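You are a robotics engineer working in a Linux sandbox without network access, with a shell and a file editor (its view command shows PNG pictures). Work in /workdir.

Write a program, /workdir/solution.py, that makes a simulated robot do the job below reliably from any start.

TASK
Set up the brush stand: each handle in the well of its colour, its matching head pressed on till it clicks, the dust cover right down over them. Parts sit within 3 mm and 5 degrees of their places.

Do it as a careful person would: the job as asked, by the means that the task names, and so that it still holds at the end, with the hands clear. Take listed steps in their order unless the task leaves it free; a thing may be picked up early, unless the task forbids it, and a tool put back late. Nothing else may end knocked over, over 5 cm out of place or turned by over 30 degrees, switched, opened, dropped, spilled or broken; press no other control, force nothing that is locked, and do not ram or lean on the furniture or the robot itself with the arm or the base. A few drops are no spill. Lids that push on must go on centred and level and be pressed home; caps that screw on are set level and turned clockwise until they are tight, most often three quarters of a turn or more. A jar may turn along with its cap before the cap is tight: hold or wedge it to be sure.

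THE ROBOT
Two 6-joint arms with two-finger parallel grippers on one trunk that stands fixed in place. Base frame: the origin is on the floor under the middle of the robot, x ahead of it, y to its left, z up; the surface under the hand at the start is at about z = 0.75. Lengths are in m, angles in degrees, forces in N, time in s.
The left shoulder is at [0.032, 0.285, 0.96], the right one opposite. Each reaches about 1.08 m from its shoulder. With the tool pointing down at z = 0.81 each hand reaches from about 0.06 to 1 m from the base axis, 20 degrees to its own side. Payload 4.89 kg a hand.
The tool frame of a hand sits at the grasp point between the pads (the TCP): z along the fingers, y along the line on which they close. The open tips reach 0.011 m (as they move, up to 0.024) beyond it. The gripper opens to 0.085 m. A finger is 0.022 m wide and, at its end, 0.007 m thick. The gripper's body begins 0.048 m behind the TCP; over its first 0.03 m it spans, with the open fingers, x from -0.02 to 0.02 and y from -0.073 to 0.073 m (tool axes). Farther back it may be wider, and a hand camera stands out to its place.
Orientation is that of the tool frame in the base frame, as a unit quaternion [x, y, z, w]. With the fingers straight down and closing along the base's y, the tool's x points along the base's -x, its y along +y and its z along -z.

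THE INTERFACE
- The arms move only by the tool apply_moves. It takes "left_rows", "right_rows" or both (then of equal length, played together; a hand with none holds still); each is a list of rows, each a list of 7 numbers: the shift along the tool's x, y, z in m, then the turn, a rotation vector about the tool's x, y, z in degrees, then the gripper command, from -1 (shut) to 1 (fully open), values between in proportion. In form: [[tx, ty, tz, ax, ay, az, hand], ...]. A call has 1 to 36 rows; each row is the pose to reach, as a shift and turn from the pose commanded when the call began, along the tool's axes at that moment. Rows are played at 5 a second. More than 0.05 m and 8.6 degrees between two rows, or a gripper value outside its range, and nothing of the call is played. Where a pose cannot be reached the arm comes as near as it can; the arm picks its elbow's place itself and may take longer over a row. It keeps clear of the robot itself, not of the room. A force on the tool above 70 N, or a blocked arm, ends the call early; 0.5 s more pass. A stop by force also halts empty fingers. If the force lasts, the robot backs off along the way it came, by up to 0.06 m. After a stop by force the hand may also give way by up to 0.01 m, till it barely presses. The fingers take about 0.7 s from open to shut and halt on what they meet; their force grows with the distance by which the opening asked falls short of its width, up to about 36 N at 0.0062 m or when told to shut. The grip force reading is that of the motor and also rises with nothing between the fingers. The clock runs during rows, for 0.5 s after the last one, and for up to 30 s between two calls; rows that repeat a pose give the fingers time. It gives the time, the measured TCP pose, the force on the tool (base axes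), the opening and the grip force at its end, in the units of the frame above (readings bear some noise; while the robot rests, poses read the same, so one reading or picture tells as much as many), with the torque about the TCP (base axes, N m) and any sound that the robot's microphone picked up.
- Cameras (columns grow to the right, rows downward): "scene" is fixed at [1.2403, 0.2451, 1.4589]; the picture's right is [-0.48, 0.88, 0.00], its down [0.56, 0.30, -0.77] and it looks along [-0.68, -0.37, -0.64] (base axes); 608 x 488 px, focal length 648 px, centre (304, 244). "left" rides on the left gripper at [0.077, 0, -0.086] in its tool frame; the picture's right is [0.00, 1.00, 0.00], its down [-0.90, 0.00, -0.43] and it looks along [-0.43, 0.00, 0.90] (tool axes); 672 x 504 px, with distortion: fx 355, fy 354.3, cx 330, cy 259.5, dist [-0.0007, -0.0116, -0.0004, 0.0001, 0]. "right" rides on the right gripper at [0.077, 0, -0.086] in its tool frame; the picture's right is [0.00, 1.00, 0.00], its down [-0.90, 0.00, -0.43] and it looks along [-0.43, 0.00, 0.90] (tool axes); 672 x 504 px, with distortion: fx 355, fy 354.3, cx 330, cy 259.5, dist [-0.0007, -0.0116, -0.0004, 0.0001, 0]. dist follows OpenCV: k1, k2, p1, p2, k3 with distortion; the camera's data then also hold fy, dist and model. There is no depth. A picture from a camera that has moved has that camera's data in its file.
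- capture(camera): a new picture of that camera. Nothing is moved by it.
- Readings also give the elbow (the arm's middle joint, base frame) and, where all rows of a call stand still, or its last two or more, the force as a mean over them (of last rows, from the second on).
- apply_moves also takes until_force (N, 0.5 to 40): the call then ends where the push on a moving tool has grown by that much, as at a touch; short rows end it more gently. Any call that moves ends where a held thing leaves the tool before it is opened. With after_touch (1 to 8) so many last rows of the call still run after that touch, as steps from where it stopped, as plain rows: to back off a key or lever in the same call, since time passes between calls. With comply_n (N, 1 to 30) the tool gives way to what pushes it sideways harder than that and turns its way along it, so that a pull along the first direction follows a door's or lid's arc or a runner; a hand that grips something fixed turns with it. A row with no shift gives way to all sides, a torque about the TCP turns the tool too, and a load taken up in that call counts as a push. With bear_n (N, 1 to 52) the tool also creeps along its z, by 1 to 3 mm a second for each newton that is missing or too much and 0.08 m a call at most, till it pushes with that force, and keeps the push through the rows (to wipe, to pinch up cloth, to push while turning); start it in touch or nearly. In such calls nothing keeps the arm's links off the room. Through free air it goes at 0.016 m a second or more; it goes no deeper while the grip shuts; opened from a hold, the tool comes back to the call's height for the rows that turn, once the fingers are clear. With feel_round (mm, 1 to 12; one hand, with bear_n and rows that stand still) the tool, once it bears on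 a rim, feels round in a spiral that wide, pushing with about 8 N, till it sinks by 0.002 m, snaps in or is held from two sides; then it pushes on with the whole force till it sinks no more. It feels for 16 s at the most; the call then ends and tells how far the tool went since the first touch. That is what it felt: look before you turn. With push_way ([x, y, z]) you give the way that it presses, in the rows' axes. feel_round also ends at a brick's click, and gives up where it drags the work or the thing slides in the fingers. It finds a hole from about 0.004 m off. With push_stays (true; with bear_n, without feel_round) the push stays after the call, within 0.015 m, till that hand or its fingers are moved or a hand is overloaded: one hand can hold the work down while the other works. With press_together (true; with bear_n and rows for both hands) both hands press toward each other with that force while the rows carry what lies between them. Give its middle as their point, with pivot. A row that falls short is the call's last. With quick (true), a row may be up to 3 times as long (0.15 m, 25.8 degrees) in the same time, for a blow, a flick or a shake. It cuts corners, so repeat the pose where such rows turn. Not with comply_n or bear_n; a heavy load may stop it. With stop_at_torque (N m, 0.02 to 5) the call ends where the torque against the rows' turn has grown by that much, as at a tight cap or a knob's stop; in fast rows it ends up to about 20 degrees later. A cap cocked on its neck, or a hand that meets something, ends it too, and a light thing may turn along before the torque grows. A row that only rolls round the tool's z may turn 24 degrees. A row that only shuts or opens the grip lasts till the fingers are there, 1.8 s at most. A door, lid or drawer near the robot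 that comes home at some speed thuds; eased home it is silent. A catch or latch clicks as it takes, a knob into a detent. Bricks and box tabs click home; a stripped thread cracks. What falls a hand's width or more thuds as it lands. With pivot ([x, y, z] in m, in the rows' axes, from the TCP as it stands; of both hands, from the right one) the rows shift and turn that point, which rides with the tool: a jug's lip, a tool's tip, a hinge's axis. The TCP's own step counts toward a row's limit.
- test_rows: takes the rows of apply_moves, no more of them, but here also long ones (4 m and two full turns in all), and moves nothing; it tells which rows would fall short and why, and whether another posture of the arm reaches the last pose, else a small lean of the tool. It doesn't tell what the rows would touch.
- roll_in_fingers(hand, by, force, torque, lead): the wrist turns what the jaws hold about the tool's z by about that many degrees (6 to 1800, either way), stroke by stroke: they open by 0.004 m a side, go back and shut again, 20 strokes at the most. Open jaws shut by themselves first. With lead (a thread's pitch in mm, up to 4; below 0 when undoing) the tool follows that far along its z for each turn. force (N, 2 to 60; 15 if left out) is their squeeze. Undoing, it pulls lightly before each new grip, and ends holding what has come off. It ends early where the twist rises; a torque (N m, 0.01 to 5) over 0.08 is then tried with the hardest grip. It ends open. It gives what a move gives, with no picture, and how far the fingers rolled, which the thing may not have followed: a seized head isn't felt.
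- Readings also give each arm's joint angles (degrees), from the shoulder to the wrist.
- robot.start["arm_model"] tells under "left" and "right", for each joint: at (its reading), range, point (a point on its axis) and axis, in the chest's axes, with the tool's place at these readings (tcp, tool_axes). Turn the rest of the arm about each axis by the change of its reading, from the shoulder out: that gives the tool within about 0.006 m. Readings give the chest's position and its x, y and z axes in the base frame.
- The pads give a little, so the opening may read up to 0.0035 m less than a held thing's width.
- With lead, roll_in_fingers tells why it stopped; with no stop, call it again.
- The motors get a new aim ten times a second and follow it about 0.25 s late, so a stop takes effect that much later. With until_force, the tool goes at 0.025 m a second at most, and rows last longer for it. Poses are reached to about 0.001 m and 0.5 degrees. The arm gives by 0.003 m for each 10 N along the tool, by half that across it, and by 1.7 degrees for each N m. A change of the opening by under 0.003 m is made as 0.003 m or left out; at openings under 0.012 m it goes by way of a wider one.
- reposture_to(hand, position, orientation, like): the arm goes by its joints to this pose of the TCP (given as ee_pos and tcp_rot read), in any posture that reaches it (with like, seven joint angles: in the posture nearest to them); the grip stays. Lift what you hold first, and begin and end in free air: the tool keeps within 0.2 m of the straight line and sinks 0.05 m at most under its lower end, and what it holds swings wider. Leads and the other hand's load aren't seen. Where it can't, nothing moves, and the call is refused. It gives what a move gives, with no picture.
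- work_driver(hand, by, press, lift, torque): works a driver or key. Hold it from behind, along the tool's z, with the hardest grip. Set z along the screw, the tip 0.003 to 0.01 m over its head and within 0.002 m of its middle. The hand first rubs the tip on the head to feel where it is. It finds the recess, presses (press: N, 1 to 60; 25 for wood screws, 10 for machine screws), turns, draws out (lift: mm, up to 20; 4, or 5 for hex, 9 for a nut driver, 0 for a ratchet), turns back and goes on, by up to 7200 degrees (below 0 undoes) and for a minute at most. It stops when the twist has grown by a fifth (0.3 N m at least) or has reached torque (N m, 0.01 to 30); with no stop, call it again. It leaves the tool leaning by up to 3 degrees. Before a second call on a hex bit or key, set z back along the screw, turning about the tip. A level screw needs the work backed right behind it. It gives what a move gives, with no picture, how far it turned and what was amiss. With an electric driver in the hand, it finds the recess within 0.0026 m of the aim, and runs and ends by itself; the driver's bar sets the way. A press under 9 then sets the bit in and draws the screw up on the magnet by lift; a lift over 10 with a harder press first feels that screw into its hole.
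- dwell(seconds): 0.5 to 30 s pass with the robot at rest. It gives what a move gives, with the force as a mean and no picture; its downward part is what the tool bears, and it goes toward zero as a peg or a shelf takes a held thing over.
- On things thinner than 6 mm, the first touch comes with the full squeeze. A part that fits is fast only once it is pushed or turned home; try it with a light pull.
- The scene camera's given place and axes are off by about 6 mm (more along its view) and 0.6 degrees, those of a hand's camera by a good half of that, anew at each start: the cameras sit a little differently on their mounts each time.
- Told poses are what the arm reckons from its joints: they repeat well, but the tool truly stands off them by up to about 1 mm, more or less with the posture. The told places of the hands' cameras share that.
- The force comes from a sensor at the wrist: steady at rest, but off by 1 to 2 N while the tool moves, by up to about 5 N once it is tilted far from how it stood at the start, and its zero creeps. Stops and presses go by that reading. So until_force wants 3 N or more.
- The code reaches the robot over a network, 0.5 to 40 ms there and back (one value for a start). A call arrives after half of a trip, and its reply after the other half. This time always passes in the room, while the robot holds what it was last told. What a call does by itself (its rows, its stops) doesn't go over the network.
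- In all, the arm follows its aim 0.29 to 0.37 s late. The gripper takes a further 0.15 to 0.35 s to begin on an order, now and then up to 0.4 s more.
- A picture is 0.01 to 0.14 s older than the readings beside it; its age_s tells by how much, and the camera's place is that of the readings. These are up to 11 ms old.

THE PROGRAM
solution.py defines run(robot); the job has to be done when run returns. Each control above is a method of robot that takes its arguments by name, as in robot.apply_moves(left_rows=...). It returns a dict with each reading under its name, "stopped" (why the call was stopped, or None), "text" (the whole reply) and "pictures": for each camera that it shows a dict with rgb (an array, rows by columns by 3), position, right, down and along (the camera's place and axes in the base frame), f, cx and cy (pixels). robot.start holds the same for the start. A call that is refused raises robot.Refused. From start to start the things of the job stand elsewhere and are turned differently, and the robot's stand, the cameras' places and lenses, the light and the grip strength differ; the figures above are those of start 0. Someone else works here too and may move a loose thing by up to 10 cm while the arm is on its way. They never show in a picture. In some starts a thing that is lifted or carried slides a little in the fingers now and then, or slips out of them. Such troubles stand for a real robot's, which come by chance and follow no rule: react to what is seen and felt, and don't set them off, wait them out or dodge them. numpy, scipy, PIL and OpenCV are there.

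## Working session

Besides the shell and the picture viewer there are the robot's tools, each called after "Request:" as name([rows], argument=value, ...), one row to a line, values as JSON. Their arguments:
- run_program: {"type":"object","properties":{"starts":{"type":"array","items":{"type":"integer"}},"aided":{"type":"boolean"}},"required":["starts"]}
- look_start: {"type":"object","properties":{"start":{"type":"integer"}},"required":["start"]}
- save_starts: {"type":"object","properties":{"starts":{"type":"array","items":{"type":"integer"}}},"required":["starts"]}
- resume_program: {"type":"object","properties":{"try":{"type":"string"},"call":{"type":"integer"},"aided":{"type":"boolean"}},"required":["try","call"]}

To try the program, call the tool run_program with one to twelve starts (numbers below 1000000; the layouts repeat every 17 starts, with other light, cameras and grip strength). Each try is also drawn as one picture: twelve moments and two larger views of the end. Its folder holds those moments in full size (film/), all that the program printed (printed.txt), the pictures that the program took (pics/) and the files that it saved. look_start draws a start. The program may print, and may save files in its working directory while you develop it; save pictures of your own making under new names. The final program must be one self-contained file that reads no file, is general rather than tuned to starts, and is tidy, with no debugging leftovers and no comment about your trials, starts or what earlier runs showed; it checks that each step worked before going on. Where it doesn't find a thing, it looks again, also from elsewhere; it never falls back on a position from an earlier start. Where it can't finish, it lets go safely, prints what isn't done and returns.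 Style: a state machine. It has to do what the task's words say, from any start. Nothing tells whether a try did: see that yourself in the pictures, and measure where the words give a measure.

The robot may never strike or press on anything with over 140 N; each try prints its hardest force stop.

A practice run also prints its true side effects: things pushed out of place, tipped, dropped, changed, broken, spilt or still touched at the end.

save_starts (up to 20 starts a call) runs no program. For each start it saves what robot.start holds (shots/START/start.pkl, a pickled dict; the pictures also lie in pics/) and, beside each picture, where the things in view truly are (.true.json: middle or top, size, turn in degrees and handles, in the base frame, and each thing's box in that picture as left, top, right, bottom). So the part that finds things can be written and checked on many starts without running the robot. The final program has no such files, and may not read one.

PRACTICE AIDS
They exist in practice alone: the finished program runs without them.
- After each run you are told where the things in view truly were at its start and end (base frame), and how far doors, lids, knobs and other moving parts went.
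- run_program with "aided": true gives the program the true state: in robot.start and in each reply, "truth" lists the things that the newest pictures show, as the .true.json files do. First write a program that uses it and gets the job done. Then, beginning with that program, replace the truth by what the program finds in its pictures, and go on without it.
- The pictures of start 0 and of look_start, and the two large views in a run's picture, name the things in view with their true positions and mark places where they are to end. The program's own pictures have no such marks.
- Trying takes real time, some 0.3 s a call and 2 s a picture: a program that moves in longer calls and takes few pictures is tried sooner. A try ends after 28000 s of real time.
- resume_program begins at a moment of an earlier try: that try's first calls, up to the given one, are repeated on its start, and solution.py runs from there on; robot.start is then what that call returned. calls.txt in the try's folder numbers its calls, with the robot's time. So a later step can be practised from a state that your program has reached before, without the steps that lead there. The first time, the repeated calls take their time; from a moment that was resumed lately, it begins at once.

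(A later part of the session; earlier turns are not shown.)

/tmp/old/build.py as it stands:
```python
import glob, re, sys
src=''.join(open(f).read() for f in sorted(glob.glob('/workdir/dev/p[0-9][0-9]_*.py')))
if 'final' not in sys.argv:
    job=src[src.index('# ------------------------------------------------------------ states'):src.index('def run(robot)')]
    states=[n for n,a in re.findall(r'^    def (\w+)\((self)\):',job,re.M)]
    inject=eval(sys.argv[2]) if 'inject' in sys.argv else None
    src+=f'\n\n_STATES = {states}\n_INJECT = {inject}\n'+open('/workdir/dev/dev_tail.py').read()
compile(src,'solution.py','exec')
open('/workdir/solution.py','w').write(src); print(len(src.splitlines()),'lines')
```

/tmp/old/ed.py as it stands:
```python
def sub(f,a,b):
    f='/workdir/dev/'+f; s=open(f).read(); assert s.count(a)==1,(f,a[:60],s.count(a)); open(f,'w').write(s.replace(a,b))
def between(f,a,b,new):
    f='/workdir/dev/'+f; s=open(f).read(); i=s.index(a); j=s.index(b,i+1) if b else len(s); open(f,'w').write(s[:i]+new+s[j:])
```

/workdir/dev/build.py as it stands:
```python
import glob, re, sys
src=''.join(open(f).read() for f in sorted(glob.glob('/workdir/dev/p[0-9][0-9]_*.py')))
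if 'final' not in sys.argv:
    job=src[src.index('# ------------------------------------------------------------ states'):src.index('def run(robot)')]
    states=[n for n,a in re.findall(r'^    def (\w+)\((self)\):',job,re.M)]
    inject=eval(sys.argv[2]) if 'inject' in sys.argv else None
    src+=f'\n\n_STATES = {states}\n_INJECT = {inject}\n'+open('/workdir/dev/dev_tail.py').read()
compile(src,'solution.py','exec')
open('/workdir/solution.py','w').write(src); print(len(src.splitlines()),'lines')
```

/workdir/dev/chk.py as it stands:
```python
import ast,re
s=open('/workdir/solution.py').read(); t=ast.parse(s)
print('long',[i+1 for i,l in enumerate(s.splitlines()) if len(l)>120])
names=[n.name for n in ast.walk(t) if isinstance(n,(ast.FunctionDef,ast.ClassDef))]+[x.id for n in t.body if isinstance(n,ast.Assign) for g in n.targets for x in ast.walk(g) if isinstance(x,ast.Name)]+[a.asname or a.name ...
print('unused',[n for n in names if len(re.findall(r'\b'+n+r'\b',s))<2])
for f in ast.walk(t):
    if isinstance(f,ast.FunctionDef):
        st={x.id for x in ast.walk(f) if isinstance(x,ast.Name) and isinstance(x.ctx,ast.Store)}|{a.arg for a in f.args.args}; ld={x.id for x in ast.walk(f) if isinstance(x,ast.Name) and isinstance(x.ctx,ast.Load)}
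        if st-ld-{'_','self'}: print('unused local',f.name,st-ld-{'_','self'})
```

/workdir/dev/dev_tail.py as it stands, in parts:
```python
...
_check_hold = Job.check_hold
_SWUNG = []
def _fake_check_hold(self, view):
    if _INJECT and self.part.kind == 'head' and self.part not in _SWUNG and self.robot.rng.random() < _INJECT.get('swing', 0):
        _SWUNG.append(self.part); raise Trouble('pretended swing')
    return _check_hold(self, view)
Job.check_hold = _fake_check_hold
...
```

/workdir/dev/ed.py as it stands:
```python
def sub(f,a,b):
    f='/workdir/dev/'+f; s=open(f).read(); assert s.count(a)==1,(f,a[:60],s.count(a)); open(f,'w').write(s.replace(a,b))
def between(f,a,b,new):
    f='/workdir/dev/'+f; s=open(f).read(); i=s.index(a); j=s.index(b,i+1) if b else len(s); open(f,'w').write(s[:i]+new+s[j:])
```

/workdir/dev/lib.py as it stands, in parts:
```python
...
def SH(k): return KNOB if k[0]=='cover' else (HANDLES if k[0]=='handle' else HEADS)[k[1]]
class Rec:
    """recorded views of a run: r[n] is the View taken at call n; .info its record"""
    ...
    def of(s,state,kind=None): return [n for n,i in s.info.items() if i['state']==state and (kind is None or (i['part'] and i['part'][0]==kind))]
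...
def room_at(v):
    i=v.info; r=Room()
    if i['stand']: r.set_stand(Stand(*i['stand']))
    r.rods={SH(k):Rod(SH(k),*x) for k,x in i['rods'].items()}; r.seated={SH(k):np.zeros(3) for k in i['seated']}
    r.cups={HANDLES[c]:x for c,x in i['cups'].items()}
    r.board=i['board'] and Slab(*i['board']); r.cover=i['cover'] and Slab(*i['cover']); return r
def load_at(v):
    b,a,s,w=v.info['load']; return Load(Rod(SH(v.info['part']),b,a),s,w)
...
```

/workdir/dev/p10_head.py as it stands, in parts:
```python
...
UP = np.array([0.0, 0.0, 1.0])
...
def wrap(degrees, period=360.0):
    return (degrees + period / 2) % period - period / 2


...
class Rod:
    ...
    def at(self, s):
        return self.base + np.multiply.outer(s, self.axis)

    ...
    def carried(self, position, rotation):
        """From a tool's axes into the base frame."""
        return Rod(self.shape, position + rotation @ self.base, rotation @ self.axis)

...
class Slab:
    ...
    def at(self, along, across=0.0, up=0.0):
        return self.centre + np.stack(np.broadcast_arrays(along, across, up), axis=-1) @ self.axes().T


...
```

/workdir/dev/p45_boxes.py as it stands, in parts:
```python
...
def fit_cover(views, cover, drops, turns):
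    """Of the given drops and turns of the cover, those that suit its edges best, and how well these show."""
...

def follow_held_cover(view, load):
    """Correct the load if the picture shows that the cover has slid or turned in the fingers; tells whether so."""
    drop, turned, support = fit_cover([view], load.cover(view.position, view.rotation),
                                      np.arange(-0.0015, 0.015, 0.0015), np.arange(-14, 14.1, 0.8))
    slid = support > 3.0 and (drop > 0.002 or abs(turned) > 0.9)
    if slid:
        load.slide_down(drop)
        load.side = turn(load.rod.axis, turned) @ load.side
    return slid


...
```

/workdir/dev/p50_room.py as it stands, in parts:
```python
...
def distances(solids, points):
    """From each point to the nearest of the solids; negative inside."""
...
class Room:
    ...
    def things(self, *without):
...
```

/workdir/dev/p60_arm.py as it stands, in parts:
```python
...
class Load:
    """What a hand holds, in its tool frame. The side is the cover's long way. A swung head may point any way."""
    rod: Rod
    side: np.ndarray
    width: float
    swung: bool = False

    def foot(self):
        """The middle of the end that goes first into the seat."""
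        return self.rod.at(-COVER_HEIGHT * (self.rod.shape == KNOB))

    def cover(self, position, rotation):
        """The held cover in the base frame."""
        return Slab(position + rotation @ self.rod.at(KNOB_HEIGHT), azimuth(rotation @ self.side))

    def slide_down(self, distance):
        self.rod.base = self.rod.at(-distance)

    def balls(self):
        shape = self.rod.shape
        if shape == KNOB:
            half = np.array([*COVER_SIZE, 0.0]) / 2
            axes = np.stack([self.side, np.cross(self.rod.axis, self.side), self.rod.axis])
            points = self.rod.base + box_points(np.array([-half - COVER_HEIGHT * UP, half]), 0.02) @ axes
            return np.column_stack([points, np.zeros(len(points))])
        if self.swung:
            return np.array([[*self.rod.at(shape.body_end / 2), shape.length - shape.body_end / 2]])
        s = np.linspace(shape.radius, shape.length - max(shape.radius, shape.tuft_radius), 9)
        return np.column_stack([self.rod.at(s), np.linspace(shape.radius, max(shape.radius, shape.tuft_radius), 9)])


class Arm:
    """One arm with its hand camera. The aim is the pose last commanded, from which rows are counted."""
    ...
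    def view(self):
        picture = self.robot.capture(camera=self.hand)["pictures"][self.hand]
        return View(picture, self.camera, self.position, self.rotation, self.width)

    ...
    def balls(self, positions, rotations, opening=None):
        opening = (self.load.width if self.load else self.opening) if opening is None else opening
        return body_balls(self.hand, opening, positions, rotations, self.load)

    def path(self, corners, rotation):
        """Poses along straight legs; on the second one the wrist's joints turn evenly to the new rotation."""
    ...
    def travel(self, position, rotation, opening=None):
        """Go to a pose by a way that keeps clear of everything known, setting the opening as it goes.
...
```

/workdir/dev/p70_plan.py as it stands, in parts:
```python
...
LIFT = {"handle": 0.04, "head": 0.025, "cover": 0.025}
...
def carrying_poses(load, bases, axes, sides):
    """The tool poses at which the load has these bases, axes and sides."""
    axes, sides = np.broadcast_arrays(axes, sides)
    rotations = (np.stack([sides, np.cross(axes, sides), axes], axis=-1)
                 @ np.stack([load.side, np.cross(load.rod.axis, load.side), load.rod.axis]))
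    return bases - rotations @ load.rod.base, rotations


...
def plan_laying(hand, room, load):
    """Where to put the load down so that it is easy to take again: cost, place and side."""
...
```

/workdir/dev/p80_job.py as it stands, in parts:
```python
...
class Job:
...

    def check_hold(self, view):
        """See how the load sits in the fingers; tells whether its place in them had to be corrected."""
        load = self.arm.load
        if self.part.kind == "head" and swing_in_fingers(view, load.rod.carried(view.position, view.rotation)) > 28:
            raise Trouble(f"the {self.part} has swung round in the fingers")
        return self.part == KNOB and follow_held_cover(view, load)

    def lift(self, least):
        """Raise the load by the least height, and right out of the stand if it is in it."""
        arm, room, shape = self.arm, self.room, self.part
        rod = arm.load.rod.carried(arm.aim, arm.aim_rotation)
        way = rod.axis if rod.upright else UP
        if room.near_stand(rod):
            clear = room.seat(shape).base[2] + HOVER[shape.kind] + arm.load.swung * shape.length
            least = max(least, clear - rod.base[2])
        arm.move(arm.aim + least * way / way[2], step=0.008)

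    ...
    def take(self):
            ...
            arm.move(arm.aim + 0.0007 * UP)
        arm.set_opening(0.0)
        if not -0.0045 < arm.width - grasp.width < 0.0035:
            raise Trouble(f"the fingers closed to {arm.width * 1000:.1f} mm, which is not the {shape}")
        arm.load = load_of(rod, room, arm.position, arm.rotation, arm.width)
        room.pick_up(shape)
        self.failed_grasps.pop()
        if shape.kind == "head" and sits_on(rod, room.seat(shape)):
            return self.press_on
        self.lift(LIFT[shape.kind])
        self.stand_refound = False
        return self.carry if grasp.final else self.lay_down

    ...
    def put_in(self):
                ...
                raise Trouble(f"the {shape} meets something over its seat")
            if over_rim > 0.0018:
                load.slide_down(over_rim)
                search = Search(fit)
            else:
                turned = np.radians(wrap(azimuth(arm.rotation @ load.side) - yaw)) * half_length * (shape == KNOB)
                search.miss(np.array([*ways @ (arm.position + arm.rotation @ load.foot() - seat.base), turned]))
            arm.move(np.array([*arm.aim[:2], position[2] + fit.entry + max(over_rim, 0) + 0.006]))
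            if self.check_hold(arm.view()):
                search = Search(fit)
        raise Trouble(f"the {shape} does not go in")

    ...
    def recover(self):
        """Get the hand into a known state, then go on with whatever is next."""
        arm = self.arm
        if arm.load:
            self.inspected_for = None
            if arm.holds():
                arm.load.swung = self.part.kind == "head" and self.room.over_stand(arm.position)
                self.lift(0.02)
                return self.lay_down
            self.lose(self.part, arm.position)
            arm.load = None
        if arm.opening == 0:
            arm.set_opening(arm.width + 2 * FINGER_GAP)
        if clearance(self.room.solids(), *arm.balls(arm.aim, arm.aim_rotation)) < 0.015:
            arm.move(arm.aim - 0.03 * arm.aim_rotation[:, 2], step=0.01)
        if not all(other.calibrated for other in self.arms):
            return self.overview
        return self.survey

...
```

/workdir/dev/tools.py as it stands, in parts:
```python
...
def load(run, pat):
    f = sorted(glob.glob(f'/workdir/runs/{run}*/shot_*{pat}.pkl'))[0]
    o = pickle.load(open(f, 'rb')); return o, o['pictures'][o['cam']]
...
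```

```bash
cd /workdir/dev; grep -A8 "lay_down teal head" ../runs/017_start1010/log.txt | cut -c1-170 | head -8; cat > /tmp/t.py <<'E'
import sys; sys.path.insert(0,'/workdir/dev')
from lib import *
r=Rec('033_start5005'); v=r[204]; room=room_at(v); load=load_at(v)
c=r.calls[206]; o=r.calls[205]['o']; print(c['o']['text'][:600])
P=np.array(o['right_ee_pos']); R=Rot.from_quat(o['right_tcp_rot']).as_matrix()
B=load.balls()
for row in c['kw']['right_rows']:
    p=P+R@row[:3]; Q=R@Rot.from_rotvec(row[3:6],degrees=True).as_matrix(); rod=load.rod.carried(p,Q)
    d=(distances(room.things(),p+B[:,:3]@Q.T)-B[:,3]).min()
    print(p*1000, Q[:,2], 'tuft',rod.at(.0425)*1000,'clear',round(d*1000,1))
print(room.board)
E
python3 /tmp/t.py
```

```text
[280] t=572 lay_down teal head r
    [281] TRUE in hand: tool [ 3.9  0.7 14.4] world [ -0.8   1.9 -14.8] tilt 124 (thought 82)
    [282] touch 4.0: stop off seat [-106.8  -43.   -58. ] F [ 0.   0.6 -1.3] w 13.2
    [282] TRUE in hand: tool [ 2.4 -0.1 14.3] world [  0.    3.2 -14.2] tilt 121 (thought 82)
    [284] TRUE MOVED blusher brush head: by [ -2. -20. -12.] to [0.719, -0.203, 0.76] yaw 48.0->-18.0 tilt 120->82 tcp [0.721, -0.216, 0.8]
[285] t=583 locate teal head r
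    saw teal head err [-0.1  0.6  0.9] tilt 83/82 az 90
[291] t=590 take teal head r
time_s: 419.5
left_ee_pos: [0.4994, 0.459, 1.0804]
left_tcp_rot: [0.0, 0.999, 0.002, 0.045]
left_force: [-0.8, 0.5, -1.3]
left_mean force: [-0.82, 0.36, -1.07]
left_moment: [-0.04, -0.14, 0.01]
left_gripper_width: 0.03
left_finger_force: 0.1
left_joint angles: [-23.9, -12.1, 0.0, 111.3, 104.1, 88.1, -23.7]
left_elbow: [-0.0189, 0.3769, 1.3751]
right_ee_pos: [0.7371, -0.1154, 0.8141]
right_tcp_rot: [0.694, 0.693, -0.137, 0.14]
right_force: [-0.1, 0.2, -1.0]
right_mean force: [0.06, -0.07, -0.78]
right_moment: [-0.07, -0.02, 0.01]
right_gripper_width: 0.014
right_finger_force: 33.1
right_joint a
[ 762.32 -465.81  830.1 ] [ 0.01  0.01 -1.  ] tuft [ 794.97 -447.28  802.04] clear 34.0
[ 759.32 -450.99  830.11] [-0.   -0.01 -1.  ] tuft [ 793.21 -435.91  801.47] clear 32.7
[ 756.32 -436.17  830.13] [-0.01 -0.02 -1.  ] tuft [ 791.17 -424.69  800.99] clear 31.4
[ 753.31 -421.35  830.14] [-0.02 -0.04 -1.  ] tuft [ 788.86 -413.58  800.61] clear 30.1
[ 750.31 -406.53  830.15] [-0.03 -0.05 -1.  ] tuft [ 786.27 -402.56  800.37] clear 29.0
[ 747.3  -391.71  830.17] [-0.04 -0.07 -1.  ] tuft [ 783.4  -391.6   800.28] clear 28.1
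[ 744.3  -376.89  830.18] [-0.04 -0.08 -1.  ] tuft [ 780.24 -380.66  800.35] clear 27.5
[ 741.29 -362.07  830.19] [-0.05 -0.1  -0.99] tuft [ 776.81 -369.7   800.58] clear 27.2
[ 738.29 -347.25  830.21] [-0.05 -0.12 -0.99] tuft [ 773.1  -358.7   800.99] clear 27.5
[ 735.28 -332.43  830.22] [-0.06 -0.13 -0.99] tuft [ 769.12 -347.62  801.57] clear 28.1
[ 732.28 -317.61  830.23] [-0.06 -0.15 -0.99] tuft [ 764.89 -336.42  802.32] clear 28.9
[ 729.27 -302.79  830.25] [-0.06 -0.17 -0.98] tuft [ 760.41 -325.09  803.23] clear 27.4
[ 726.27 -287.97  830.26] [-0.06 -0.19 -0.98] tuft [ 755.69 -313.58  804.28] clear 27.6
[ 723.26 -273.15  830.27] [-0.06 -0.21 -0.98] tuft [ 750.76 -301.87  805.46] clear 31.3
[ 720.26 -258.33  830.29] [-0.06 -0.22 -0.97] tuft [ 745.61 -289.94  806.74] clear 28.3
[ 717.25 -243.51  830.3 ] [-0.06 -0.24 -0.97] tuft [ 740.28 -277.77  808.11] clear 28.7
[ 714.25 -228.69  830.31] [-0.05 -0.26 -0.96] tuft [ 734.77 -265.34  809.52] clear 33.1
[ 711.24 -213.87  830.32] [-0.05 -0.28 -0.96] tuft [ 729.11 -252.63  810.96] clear 37.5
[ 708.24 -199.06  830.34] [-0.04 -0.3  -0.95] tuft [ 723.32 -239.63  812.39] clear 40.9
[ 705.23 -184.24  830.35] [-0.04 -0.31 -0.95] tuft [ 717.42 -226.34  813.77] clear 47.1
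[ 702.23 -169.42  830.36] [-0.03 -0.33 -0.94] tuft [ 711.43 -212.75  815.09] clear 55.6
[ 699.23 -154.6   830.38] [-0.02 -0.35 -0.94] tuft [ 705.37 -198.87  816.29] clear 66.0
[ 696.22 -139.78  830.39] [-0.01 -0.36 -0.93] tuft [ 699.28 -184.69  817.36] clear 78.0
[ 693.22 -124.96  830.4 ] [-0.   -0.38 -0.92] tuft [ 693.18 -170.22  818.26] clear 91.0
[ 707.87 -121.81  825.15] [-0.   -0.38 -0.92] tuft [ 707.84 -167.08  813.01] clear 83.6
[ 722.53 -118.67  819.9 ] [-0.   -0.38 -0.92] tuft [ 722.49 -163.93  807.75] clear 68.3
[ 737.19 -115.52  814.64] [-0.   -0.38 -0.92] tuft [ 737.15 -160.79  802.5 ] clear 53.0
[ 737.19 -115.52  814.64] [-0.   -0.38 -0.92] tuft [ 737.15 -160.79  802.5 ] clear 53.0
[ 737.19 -115.52  814.64] [-0.   -0.38 -0.92] tuft [ 737.15 -160.79  802.5 ] clear 53.0
Slab(centre=array([ 0.74, -0.36,  0.76]), yaw=np.float64(89.91168384108482), up=array([0., 0., 1.]))
```

```bash
cd /workdir/dev; grep -A40 "locate dust cover" ../runs/033_start5002/log.txt | cut -c1-170
```

```text
[284] t=564 locate dust cover l
    saw dust cover err [ 0.5  0.3 -1.2] tilt 0/0 yaw 99.2/99.0
[288] t=571 take dust cover l
    saw dust cover err [ 0.3  0.3 -0.8] tilt 0/0 yaw 99.2/99.0
    [293] TRUE in hand: tool [-0.1 -0.5 -0.9] world [-0.3 -0.5  0.8] tilt 0 (thought 0) yaw -0.2
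[294] t=584 carry dust cover l
[296] t=591 put_in dust cover l
    [298] touch 4.0: free off seat [  0.2   0.4 103.4] F [ 1.5  0.  -3.5] w 23.6
    [299] touch 4.0: free off seat [ 0.2  0.  46.8] F [ 0.6 -0.2 -3.9] w 23.6
    [300] touch 4.0: stop off seat [-0.3  0.  29. ] F [ 0.4 -0.6 -2. ] w 23.6
    [303] TRUE in hand: tool [-2.  -0.1 -6.4] world [-0.9 -0.   6.6] tilt 0 (thought 0) yaw -0.1
    [304] touch 4.0: stop off seat [-0.2  0.  23.5] F [ 0.4 -0.7 -3.3] w 23.6
    [305] touch 14.0: stop off seat [-0.7 -0.2 23.4] F [ 0.3 -1.5  0. ] w 23.6
    [308] TRUE in hand: tool [ -4.1   0.1 -10.2] world [-0.6  0.2 11. ] tilt 0 (thought 0) yaw 0.0
    [309] touch 4.0: stop off seat [-0.2  0.2 19. ] F [ 0.8  0.  -2.7] w 23.6
    [310] touch 14.0: stop off seat [-0.8 -0.2 18.3] F [ 0.5 -0.8  0.5] w 23.6
    [313] TRUE in hand: tool [ -5.3   0.2 -14.4] world [-1.3  0.4 15.3] tilt 0 (thought 0) yaw 0.1
    [314] touch 4.0: stop off seat [-0.3  0.1 14.2] F [ 1.1 -0.4 -3.3] w 23.6
    [315] touch 14.0: stop off seat [-0.6 -0.1 14.1] F [ 1.  -1.1 -0.1] w 23.6
    [316] TRUE MOVED dust cover: by [  3.   1. -30.] to [0.753, 0.071, 0.847] yaw 94.0->94.0 tilt 0->0 tcp [0.747, 0.071, 0.968]
    [316] TRUE MOVED powder brush head: by [-2. -1.  0.] to [0.745, 0.146, 0.87] yaw 93.0->90.0 tilt 0->4 tcp [0.747, 0.071, 0.968]
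[317] t=634 locate dust cover l
    saw dust cover err [ 0.1 -0.2  0.2] tilt 0/0 yaw 93.8/94.0
[321] t=639 inspect dust cover l
    saw dust cover err [ 0.3 -0.2 -0.1] tilt 0/0 yaw 93.7/94.0
    stand change [0.7 0.2 0. ] 0.18 err [0.6 0.5 0.2] 0.1
[325] t=646 finish dust cover l
end calls 326 pics 114 t=651 real 848 cpu 38
```

```bash
cd /workdir/dev; sed -n 108,156p p45_boxes.py; cat > t_hc.py <<'E'
from lib import *
from multiprocessing import Pool
def one(d):
    out=[]
    try: r=Rec(d.split('/')[-1])
    except Exception: return out
    for n in r.of('carry','cover')+r.of('put_in','cover'):
        i=r.info[n]; t=i['truth'].get('dust cover')
        if not i['load'] or not t: continue
        v=r[n]; load=load_at(v); c=load.cover(v.position,v.rotation)
        td=c.centre[2]-.085-t['centre'][2]; tt=wrap(t['yaw']-c.yaw,180)
        a=fit_cover([v],c,np.arange(-0.0015,0.015,0.0015),np.arange(-14,14.1,.8))
        load.slide_down(td if abs(td)>.002 else 0); c=load.cover(v.position,v.rotation)
        b=fit_cover([v],c,[0.0],np.arange(-14,14.1,.8))
        out.append((d[-13:],n,i['state'],td*1000,tt,a[0]*1000,a[1],a[2],b[0]*1000,b[1],b[2]))
    return out
D=sorted(glob.glob('/workdir/runs/01[4-8]_*')+glob.glob('/workdir/runs/02[02-7]_*')+glob.glob('/workdir/runs/03[3-9]_*'))
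A=sum(Pool(6).map(one,D),[]); print(len(A), Counter(a[2] for a in A))
for a in A:
    if abs(a[5])>2 or abs(a[6])>.9 or abs(a[3])>2 or abs(a[4])>.9 or a[2]=='put_in': print('%s %d %-6s true %5.1f %5.1f | est %5.1f %5.1f s%4.1f | fixed %5.1f %5.1f s%4.1f'%a)
E
python3 t_hc.py
```

```text
            return None
        x = least_squares(misfit, x, loss="cauchy", f_scale=reach / 4, x_scale=[1e-3] * 3 + [0.05] * 2 + [1]).x
        knob = posed(x)
    return knob


def not_cloth(view):
    """0 where a pixel is yellower than gold."""
    return view.cached("not cloth", lambda: 1 - ramp(view.hsv()[0], 45, 49) * (view.hsv()[0] < 90))


def cover_edges(cover):
    """The edges of the cover's clear body, outside and inside, as pairs of corners."""
    corners = np.array(list(itertools.product((-0.5, 0.5), (-0.5, 0.5), (0, 1))))
    pairs = np.array([(a, b) for a, b in itertools.combinations(corners, 2) if np.sum(a != b) == 1])
    edges = np.concatenate([pairs * (np.array([*COVER_SIZE, COVER_HEIGHT]) - inset) for inset in COVER_INSETS])
    return cover.at(*np.moveaxis(edges - (KNOB_HEIGHT + COVER_HEIGHT) * UP, -1, 0))


def edge_support(view, ends, play):
    """For straight edges given by their ends: how steadily the brightness steps across each, within play pixels."""
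    light = view.cached("light", lambda: np.log(view.balanced().mean(axis=2) + 0.08))
    line = view.project(ends[:, :1] + np.linspace(0.04, 0.96, 48)[:, None] * (ends[:, 1:] - ends[:, :1]))
    along = np.gradient(line, axis=1)
    normals = unit(np.stack([along[..., 1], -along[..., 0]], axis=-1))
    profile = sample(light, line[:, :, None] + normals[:, :, None] * np.arange(-play - 1, play + 1.1, 0.5)[:, None])
    steps = np.tanh((profile[..., 4:] - profile[..., :-4]) / 0.12) * (sample(view.free(), line) > 0.99)[..., None]
    support = np.abs(steps.reshape(len(ends), 6, 8, -1).mean(axis=2)).mean(axis=1).max(axis=1)
    return support * ramp(np.linalg.norm(line[:, -1] - line[:, 0], axis=1), 0, 200)


def cover_support(views, cover, play):
    """How well the pictures show the cover's edges."""
    edges = cover_edges(cover)
    return np.mean([edge_support(view, edges, play).sum() for view in views])


def fit_cover(views, cover, drops, turns):
    """Of the given drops and turns of the cover, those that suit its edges best, and how well these show."""
    def tried(drops, turns, play):
        grid = np.array(list(itertools.product(drops, turns)))
        covers = [replace(cover, centre=cover.centre - drop * UP, yaw=cover.yaw + turned) for drop, turned in grid]
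        return grid, np.array([cover_support(views, moved, play) for moved in covers])

    grid, scores = tried(drops, turns, 3)
    drop, turned = grid[np.argmax(scores)]
    grid, scores = tried(drop + np.linspace(-0.0015, 0.0015, 7), turned + np.linspace(-2, 2, 21), 1.5)
    return *np.average(grid, axis=0, weights=np.maximum(scores - 0.93 * scores.max(), 1e-9)), scores.max()

52 Counter({'carry': 45, 'put_in': 7})
/016_start100 258 carry  true   8.5   1.9 | est   8.3   1.4 s 7.9 | fixed  -0.2   1.4 s 7.9
/016_start307 445 carry  true   0.1   3.1 | est  -0.0   3.5 s 5.6 | fixed  -0.0   3.5 s 5.6
018_start1023 449 carry  true  -2.9  -0.6 | est  -1.3  -0.3 s 6.4 | fixed  -0.3  -0.7 s 6.2
018_start1023 455 put_in true  -3.3  -0.6 | est  -1.9  -0.3 s 7.2 | fixed   1.2  -0.3 s 7.2
020_start1035 266 carry  true   3.5   0.6 | est   4.4   1.1 s 6.5 | fixed   0.8   1.1 s 6.5
027_start1045 796 put_in true   0.1  -0.0 | est   6.2   0.2 s 8.5 | fixed   0.5   0.3 s 8.3
027_start1049 637 put_in true  -0.1   0.0 | est   6.6  -0.1 s 6.2 | fixed   0.6   0.0 s 6.0
033_start5002 302 put_in true  -0.4   0.0 | est   5.4   0.1 s 7.9 | fixed  -0.2   0.0 s 7.3
033_start5002 307 put_in true  -6.5   0.0 | est   4.8  -0.0 s 6.9 | fixed   0.8  -0.0 s 7.1
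033_start5002 312 put_in true -10.8   0.0 | est   4.5  -0.0 s 6.0 | fixed   0.4   0.1 s 7.2
033_start5008 237 carry  true   0.8   3.8 | est   1.5   3.7 s 8.2 | fixed   1.2   3.7 s 8.2
033_start5009 265 carry  true   5.5   0.3 | est   6.0   1.1 s 7.6 | fixed   0.5   1.1 s 7.6
033_start5012 252 put_in true  -0.9  -0.3 | est  -1.6   0.2 s 4.7 | fixed  -0.4   0.1 s 4.6
```

```bash
cd /workdir/dev; python3 - <<'E'
from ed import sub
sub('p45_boxes.py','''def follow_held_cover(view, load):
    """Correct the load if the picture shows that the cover has slid or turned in the fingers; tells whether so."""
    drop, turned, support = fit_cover([view], load.cover(view.position, view.rotation),
                                      np.arange(-0.0015, 0.015, 0.0015), np.arange(-14, 14.1, 0.8))
''','''def follow_held_cover(view, load, height_felt):
    """Correct the load if the picture shows that the cover has slid or turned in the fingers; tells whether so.

    A height that was felt on the stand's rim is kept, since the stand's edges there look like the cover's."""
    drops = [0.0] if height_felt else np.arange(-0.0015, 0.015, 0.0015)
    drop, turned, support = fit_cover([view], load.cover(view.position, view.rotation), drops, np.arange(-14, 14.1, 0.8))
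''')
sub('p80_job.py','def check_hold(self, view):','def check_hold(self, view, height_felt=False):')
sub('p80_job.py','follow_held_cover(view, load)','follow_held_cover(view, load, height_felt)')
sub('p80_job.py','if self.check_hold(arm.view()):','if self.check_hold(arm.view(), height_felt=True):')
sub('p60_arm.py','A swung head may point any way.','A loose head may swing any way.')
sub('p60_arm.py','    swung: bool = False','    loose: bool = False')
sub('p60_arm.py','if self.swung:','if self.loose:')
sub('p80_job.py','arm.load.swung * shape.length','arm.load.loose * shape.length')
sub('p80_job.py','arm.load.swung = self.part.kind','arm.load.loose = self.part.kind')
sub('p80_job.py','''            return self.press_on
        self.lift(LIFT[shape.kind])
''','''            return self.press_on
        arm.load.loose = shape.tuft_radius > 0.01 and not grasp.final
        self.lift(LIFT[shape.kind])
''')
sub('dev_tail.py','def _fake_check_hold(self, view):','def _fake_check_hold(self, view, **kw):')
sub('dev_tail.py','return _check_hold(self, view)','return _check_hold(self, view, **kw)')
E
python3 build.py; python3 chk.py
cat > /tmp/t.py <<'E'
import sys; sys.path.insert(0,'/workdir/dev')
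from lib import *
# ways of re-laying carries with the loose model
for d in sorted(glob.glob('/workdir/runs/01[4-8]_*')+glob.glob('/workdir/runs/02[02-7]_*')+glob.glob('/workdir/runs/03[3-9]_*')):
    try: r=Rec(d.split('/')[-1]); L=open(d+'/log.txt').read()
    except Exception: continue
    for n,i in r.info.items():
        if i['load'] and i['state']=='take' and i['part'][0]=='head' and SH(i['part']).tuft_radius>.01 and f"[{n+1}] t=" in L and 'lay_down' in L.split(f"[{n+1}] t=")[1].split('\n')[0]:
            v=r[n]; room=room_at(v); res=[]
            for loose in (False,True):
                arm=Arm.__new__(Arm); arm.hand=i['hand']; arm.room=room; arm.load=load_at(v); arm.load.loose=loose; arm.opening=0; arm.aim=v.position+.025*UP; arm.aim_rotation=v.rotation
                got=[]; arm.follow=lambda P,R: got.append((P,R))
                c,place,side=plan_laying(arm.hand,room,arm.load); p,R=carrying_poses(arm.load,place.base,place.axis,side)
                try: arm.travel(p+.04*UP,R); P=got[0][0]; res.append(f"level {np.median(P[:,2])*1000:.0f} max {P[:,2].max()*1000:.0f} minx {P[:,0].min()*1000:.0f} n {len(P)}")
                except Trouble as e: res.append('NOWAY')
            print(d[-13:],n,i['part'][1],res)
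E
python3 /tmp/t.py
```

```text
2488 lines
long [975, 2278, 2301, 2311, 2314, 2323, 2325, 2326, 2327, 2332, 2339, 2342, 2343, 2344, 2351, 2355, 2365, 2371, 2372, 2373, 2375, 2376, 2377, 2380, 2394, 2401, 2415, 2419, 2421, 2431, 2433, 2442, 2455, 2460, 2463, 2476, 2485]
unused ['__str__']
ns/014_start7 207 teal ['level 816 max 816 minx 693 n 15', 'level 876 max 876 minx 693 n 19']
017_start1010 279 teal ['level 814 max 814 minx 693 n 19', 'level 874 max 874 minx 693 n 22']
018_start1014 339 teal ['level 830 max 830 minx 777 n 21', 'level 830 max 830 minx 777 n 21']
018_start1014 376 pink ['level 816 max 816 minx 768 n 11', 'level 816 max 816 minx 768 n 11']
026_start1040 488 purple ['level 815 max 815 minx 783 n 8', 'level 845 max 845 minx 783 n 11']
026_start1041 536 purple ['level 816 max 816 minx 636 n 22', 'level 876 max 876 minx 636 n 27']
026_start1043 918 teal ['level 815 max 815 minx 785 n 9', 'level 845 max 845 minx 785 n 12']
026_start1044 396 teal ['level 845 max 845 minx 738 n 20', 'level 875 max 875 minx 738 n 22']
026_start1044 489 teal ['level 821 max 821 minx 716 n 21', 'level 881 max 881 minx 668 n 28']
026_start1046 527 purple ['level 818 max 818 minx 771 n 17', 'level 848 max 848 minx 771 n 20']
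026_start1047 711 pink ['level 831 max 831 minx 663 n 23', 'level 816 max 816 minx 663 n 21']
026_start1047 770 purple ['level 818 max 818 minx 702 n 5', 'level 818 max 818 minx 702 n 5']
027_start1040 483 pink ['level 832 max 832 minx 772 n 47', 'level 847 max 847 minx 772 n 48']
027_start1040 522 purple ['level 814 max 814 minx 748 n 17', 'level 844 max 844 minx 748 n 19']
027_start1043 632 pink ['level 827 max 827 minx 807 n 14', 'level 842 max 842 minx 785 n 17']
027_start1043 761 purple ['level 829 max 829 minx 799 n 9', 'level 859 max 874 minx 792 n 13']
027_start1048 549 pink ['level 929 max 970 minx 777 n 23', 'level 942 max 1020 minx 777 n 27']
033_start5005 204 teal ['level 831 max 831 minx 693 n 27', 'level 876 max 876 minx 693 n 30']
```

```bash
cd /workdir/dev; python3 - <<'E'
from ed import sub
sub('p45_boxes.py','''    drops = [0.0] if height_felt else np.arange(-0.0015, 0.015, 0.0015)
    drop, turned, support = fit_cover([view], load.cover(view.position, view.rotation), drops, np.arange(-14, 14.1, 0.8))
''','''    drops, turns = [0.0] if height_felt else np.arange(-0.0015, 0.015, 0.0015), np.arange(-14, 14.1, 0.8)
    drop, turned, support = fit_cover([view], load.cover(view.position, view.rotation), drops, turns)
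''')
E
python3 build.py
```

```text
2488 lines
```

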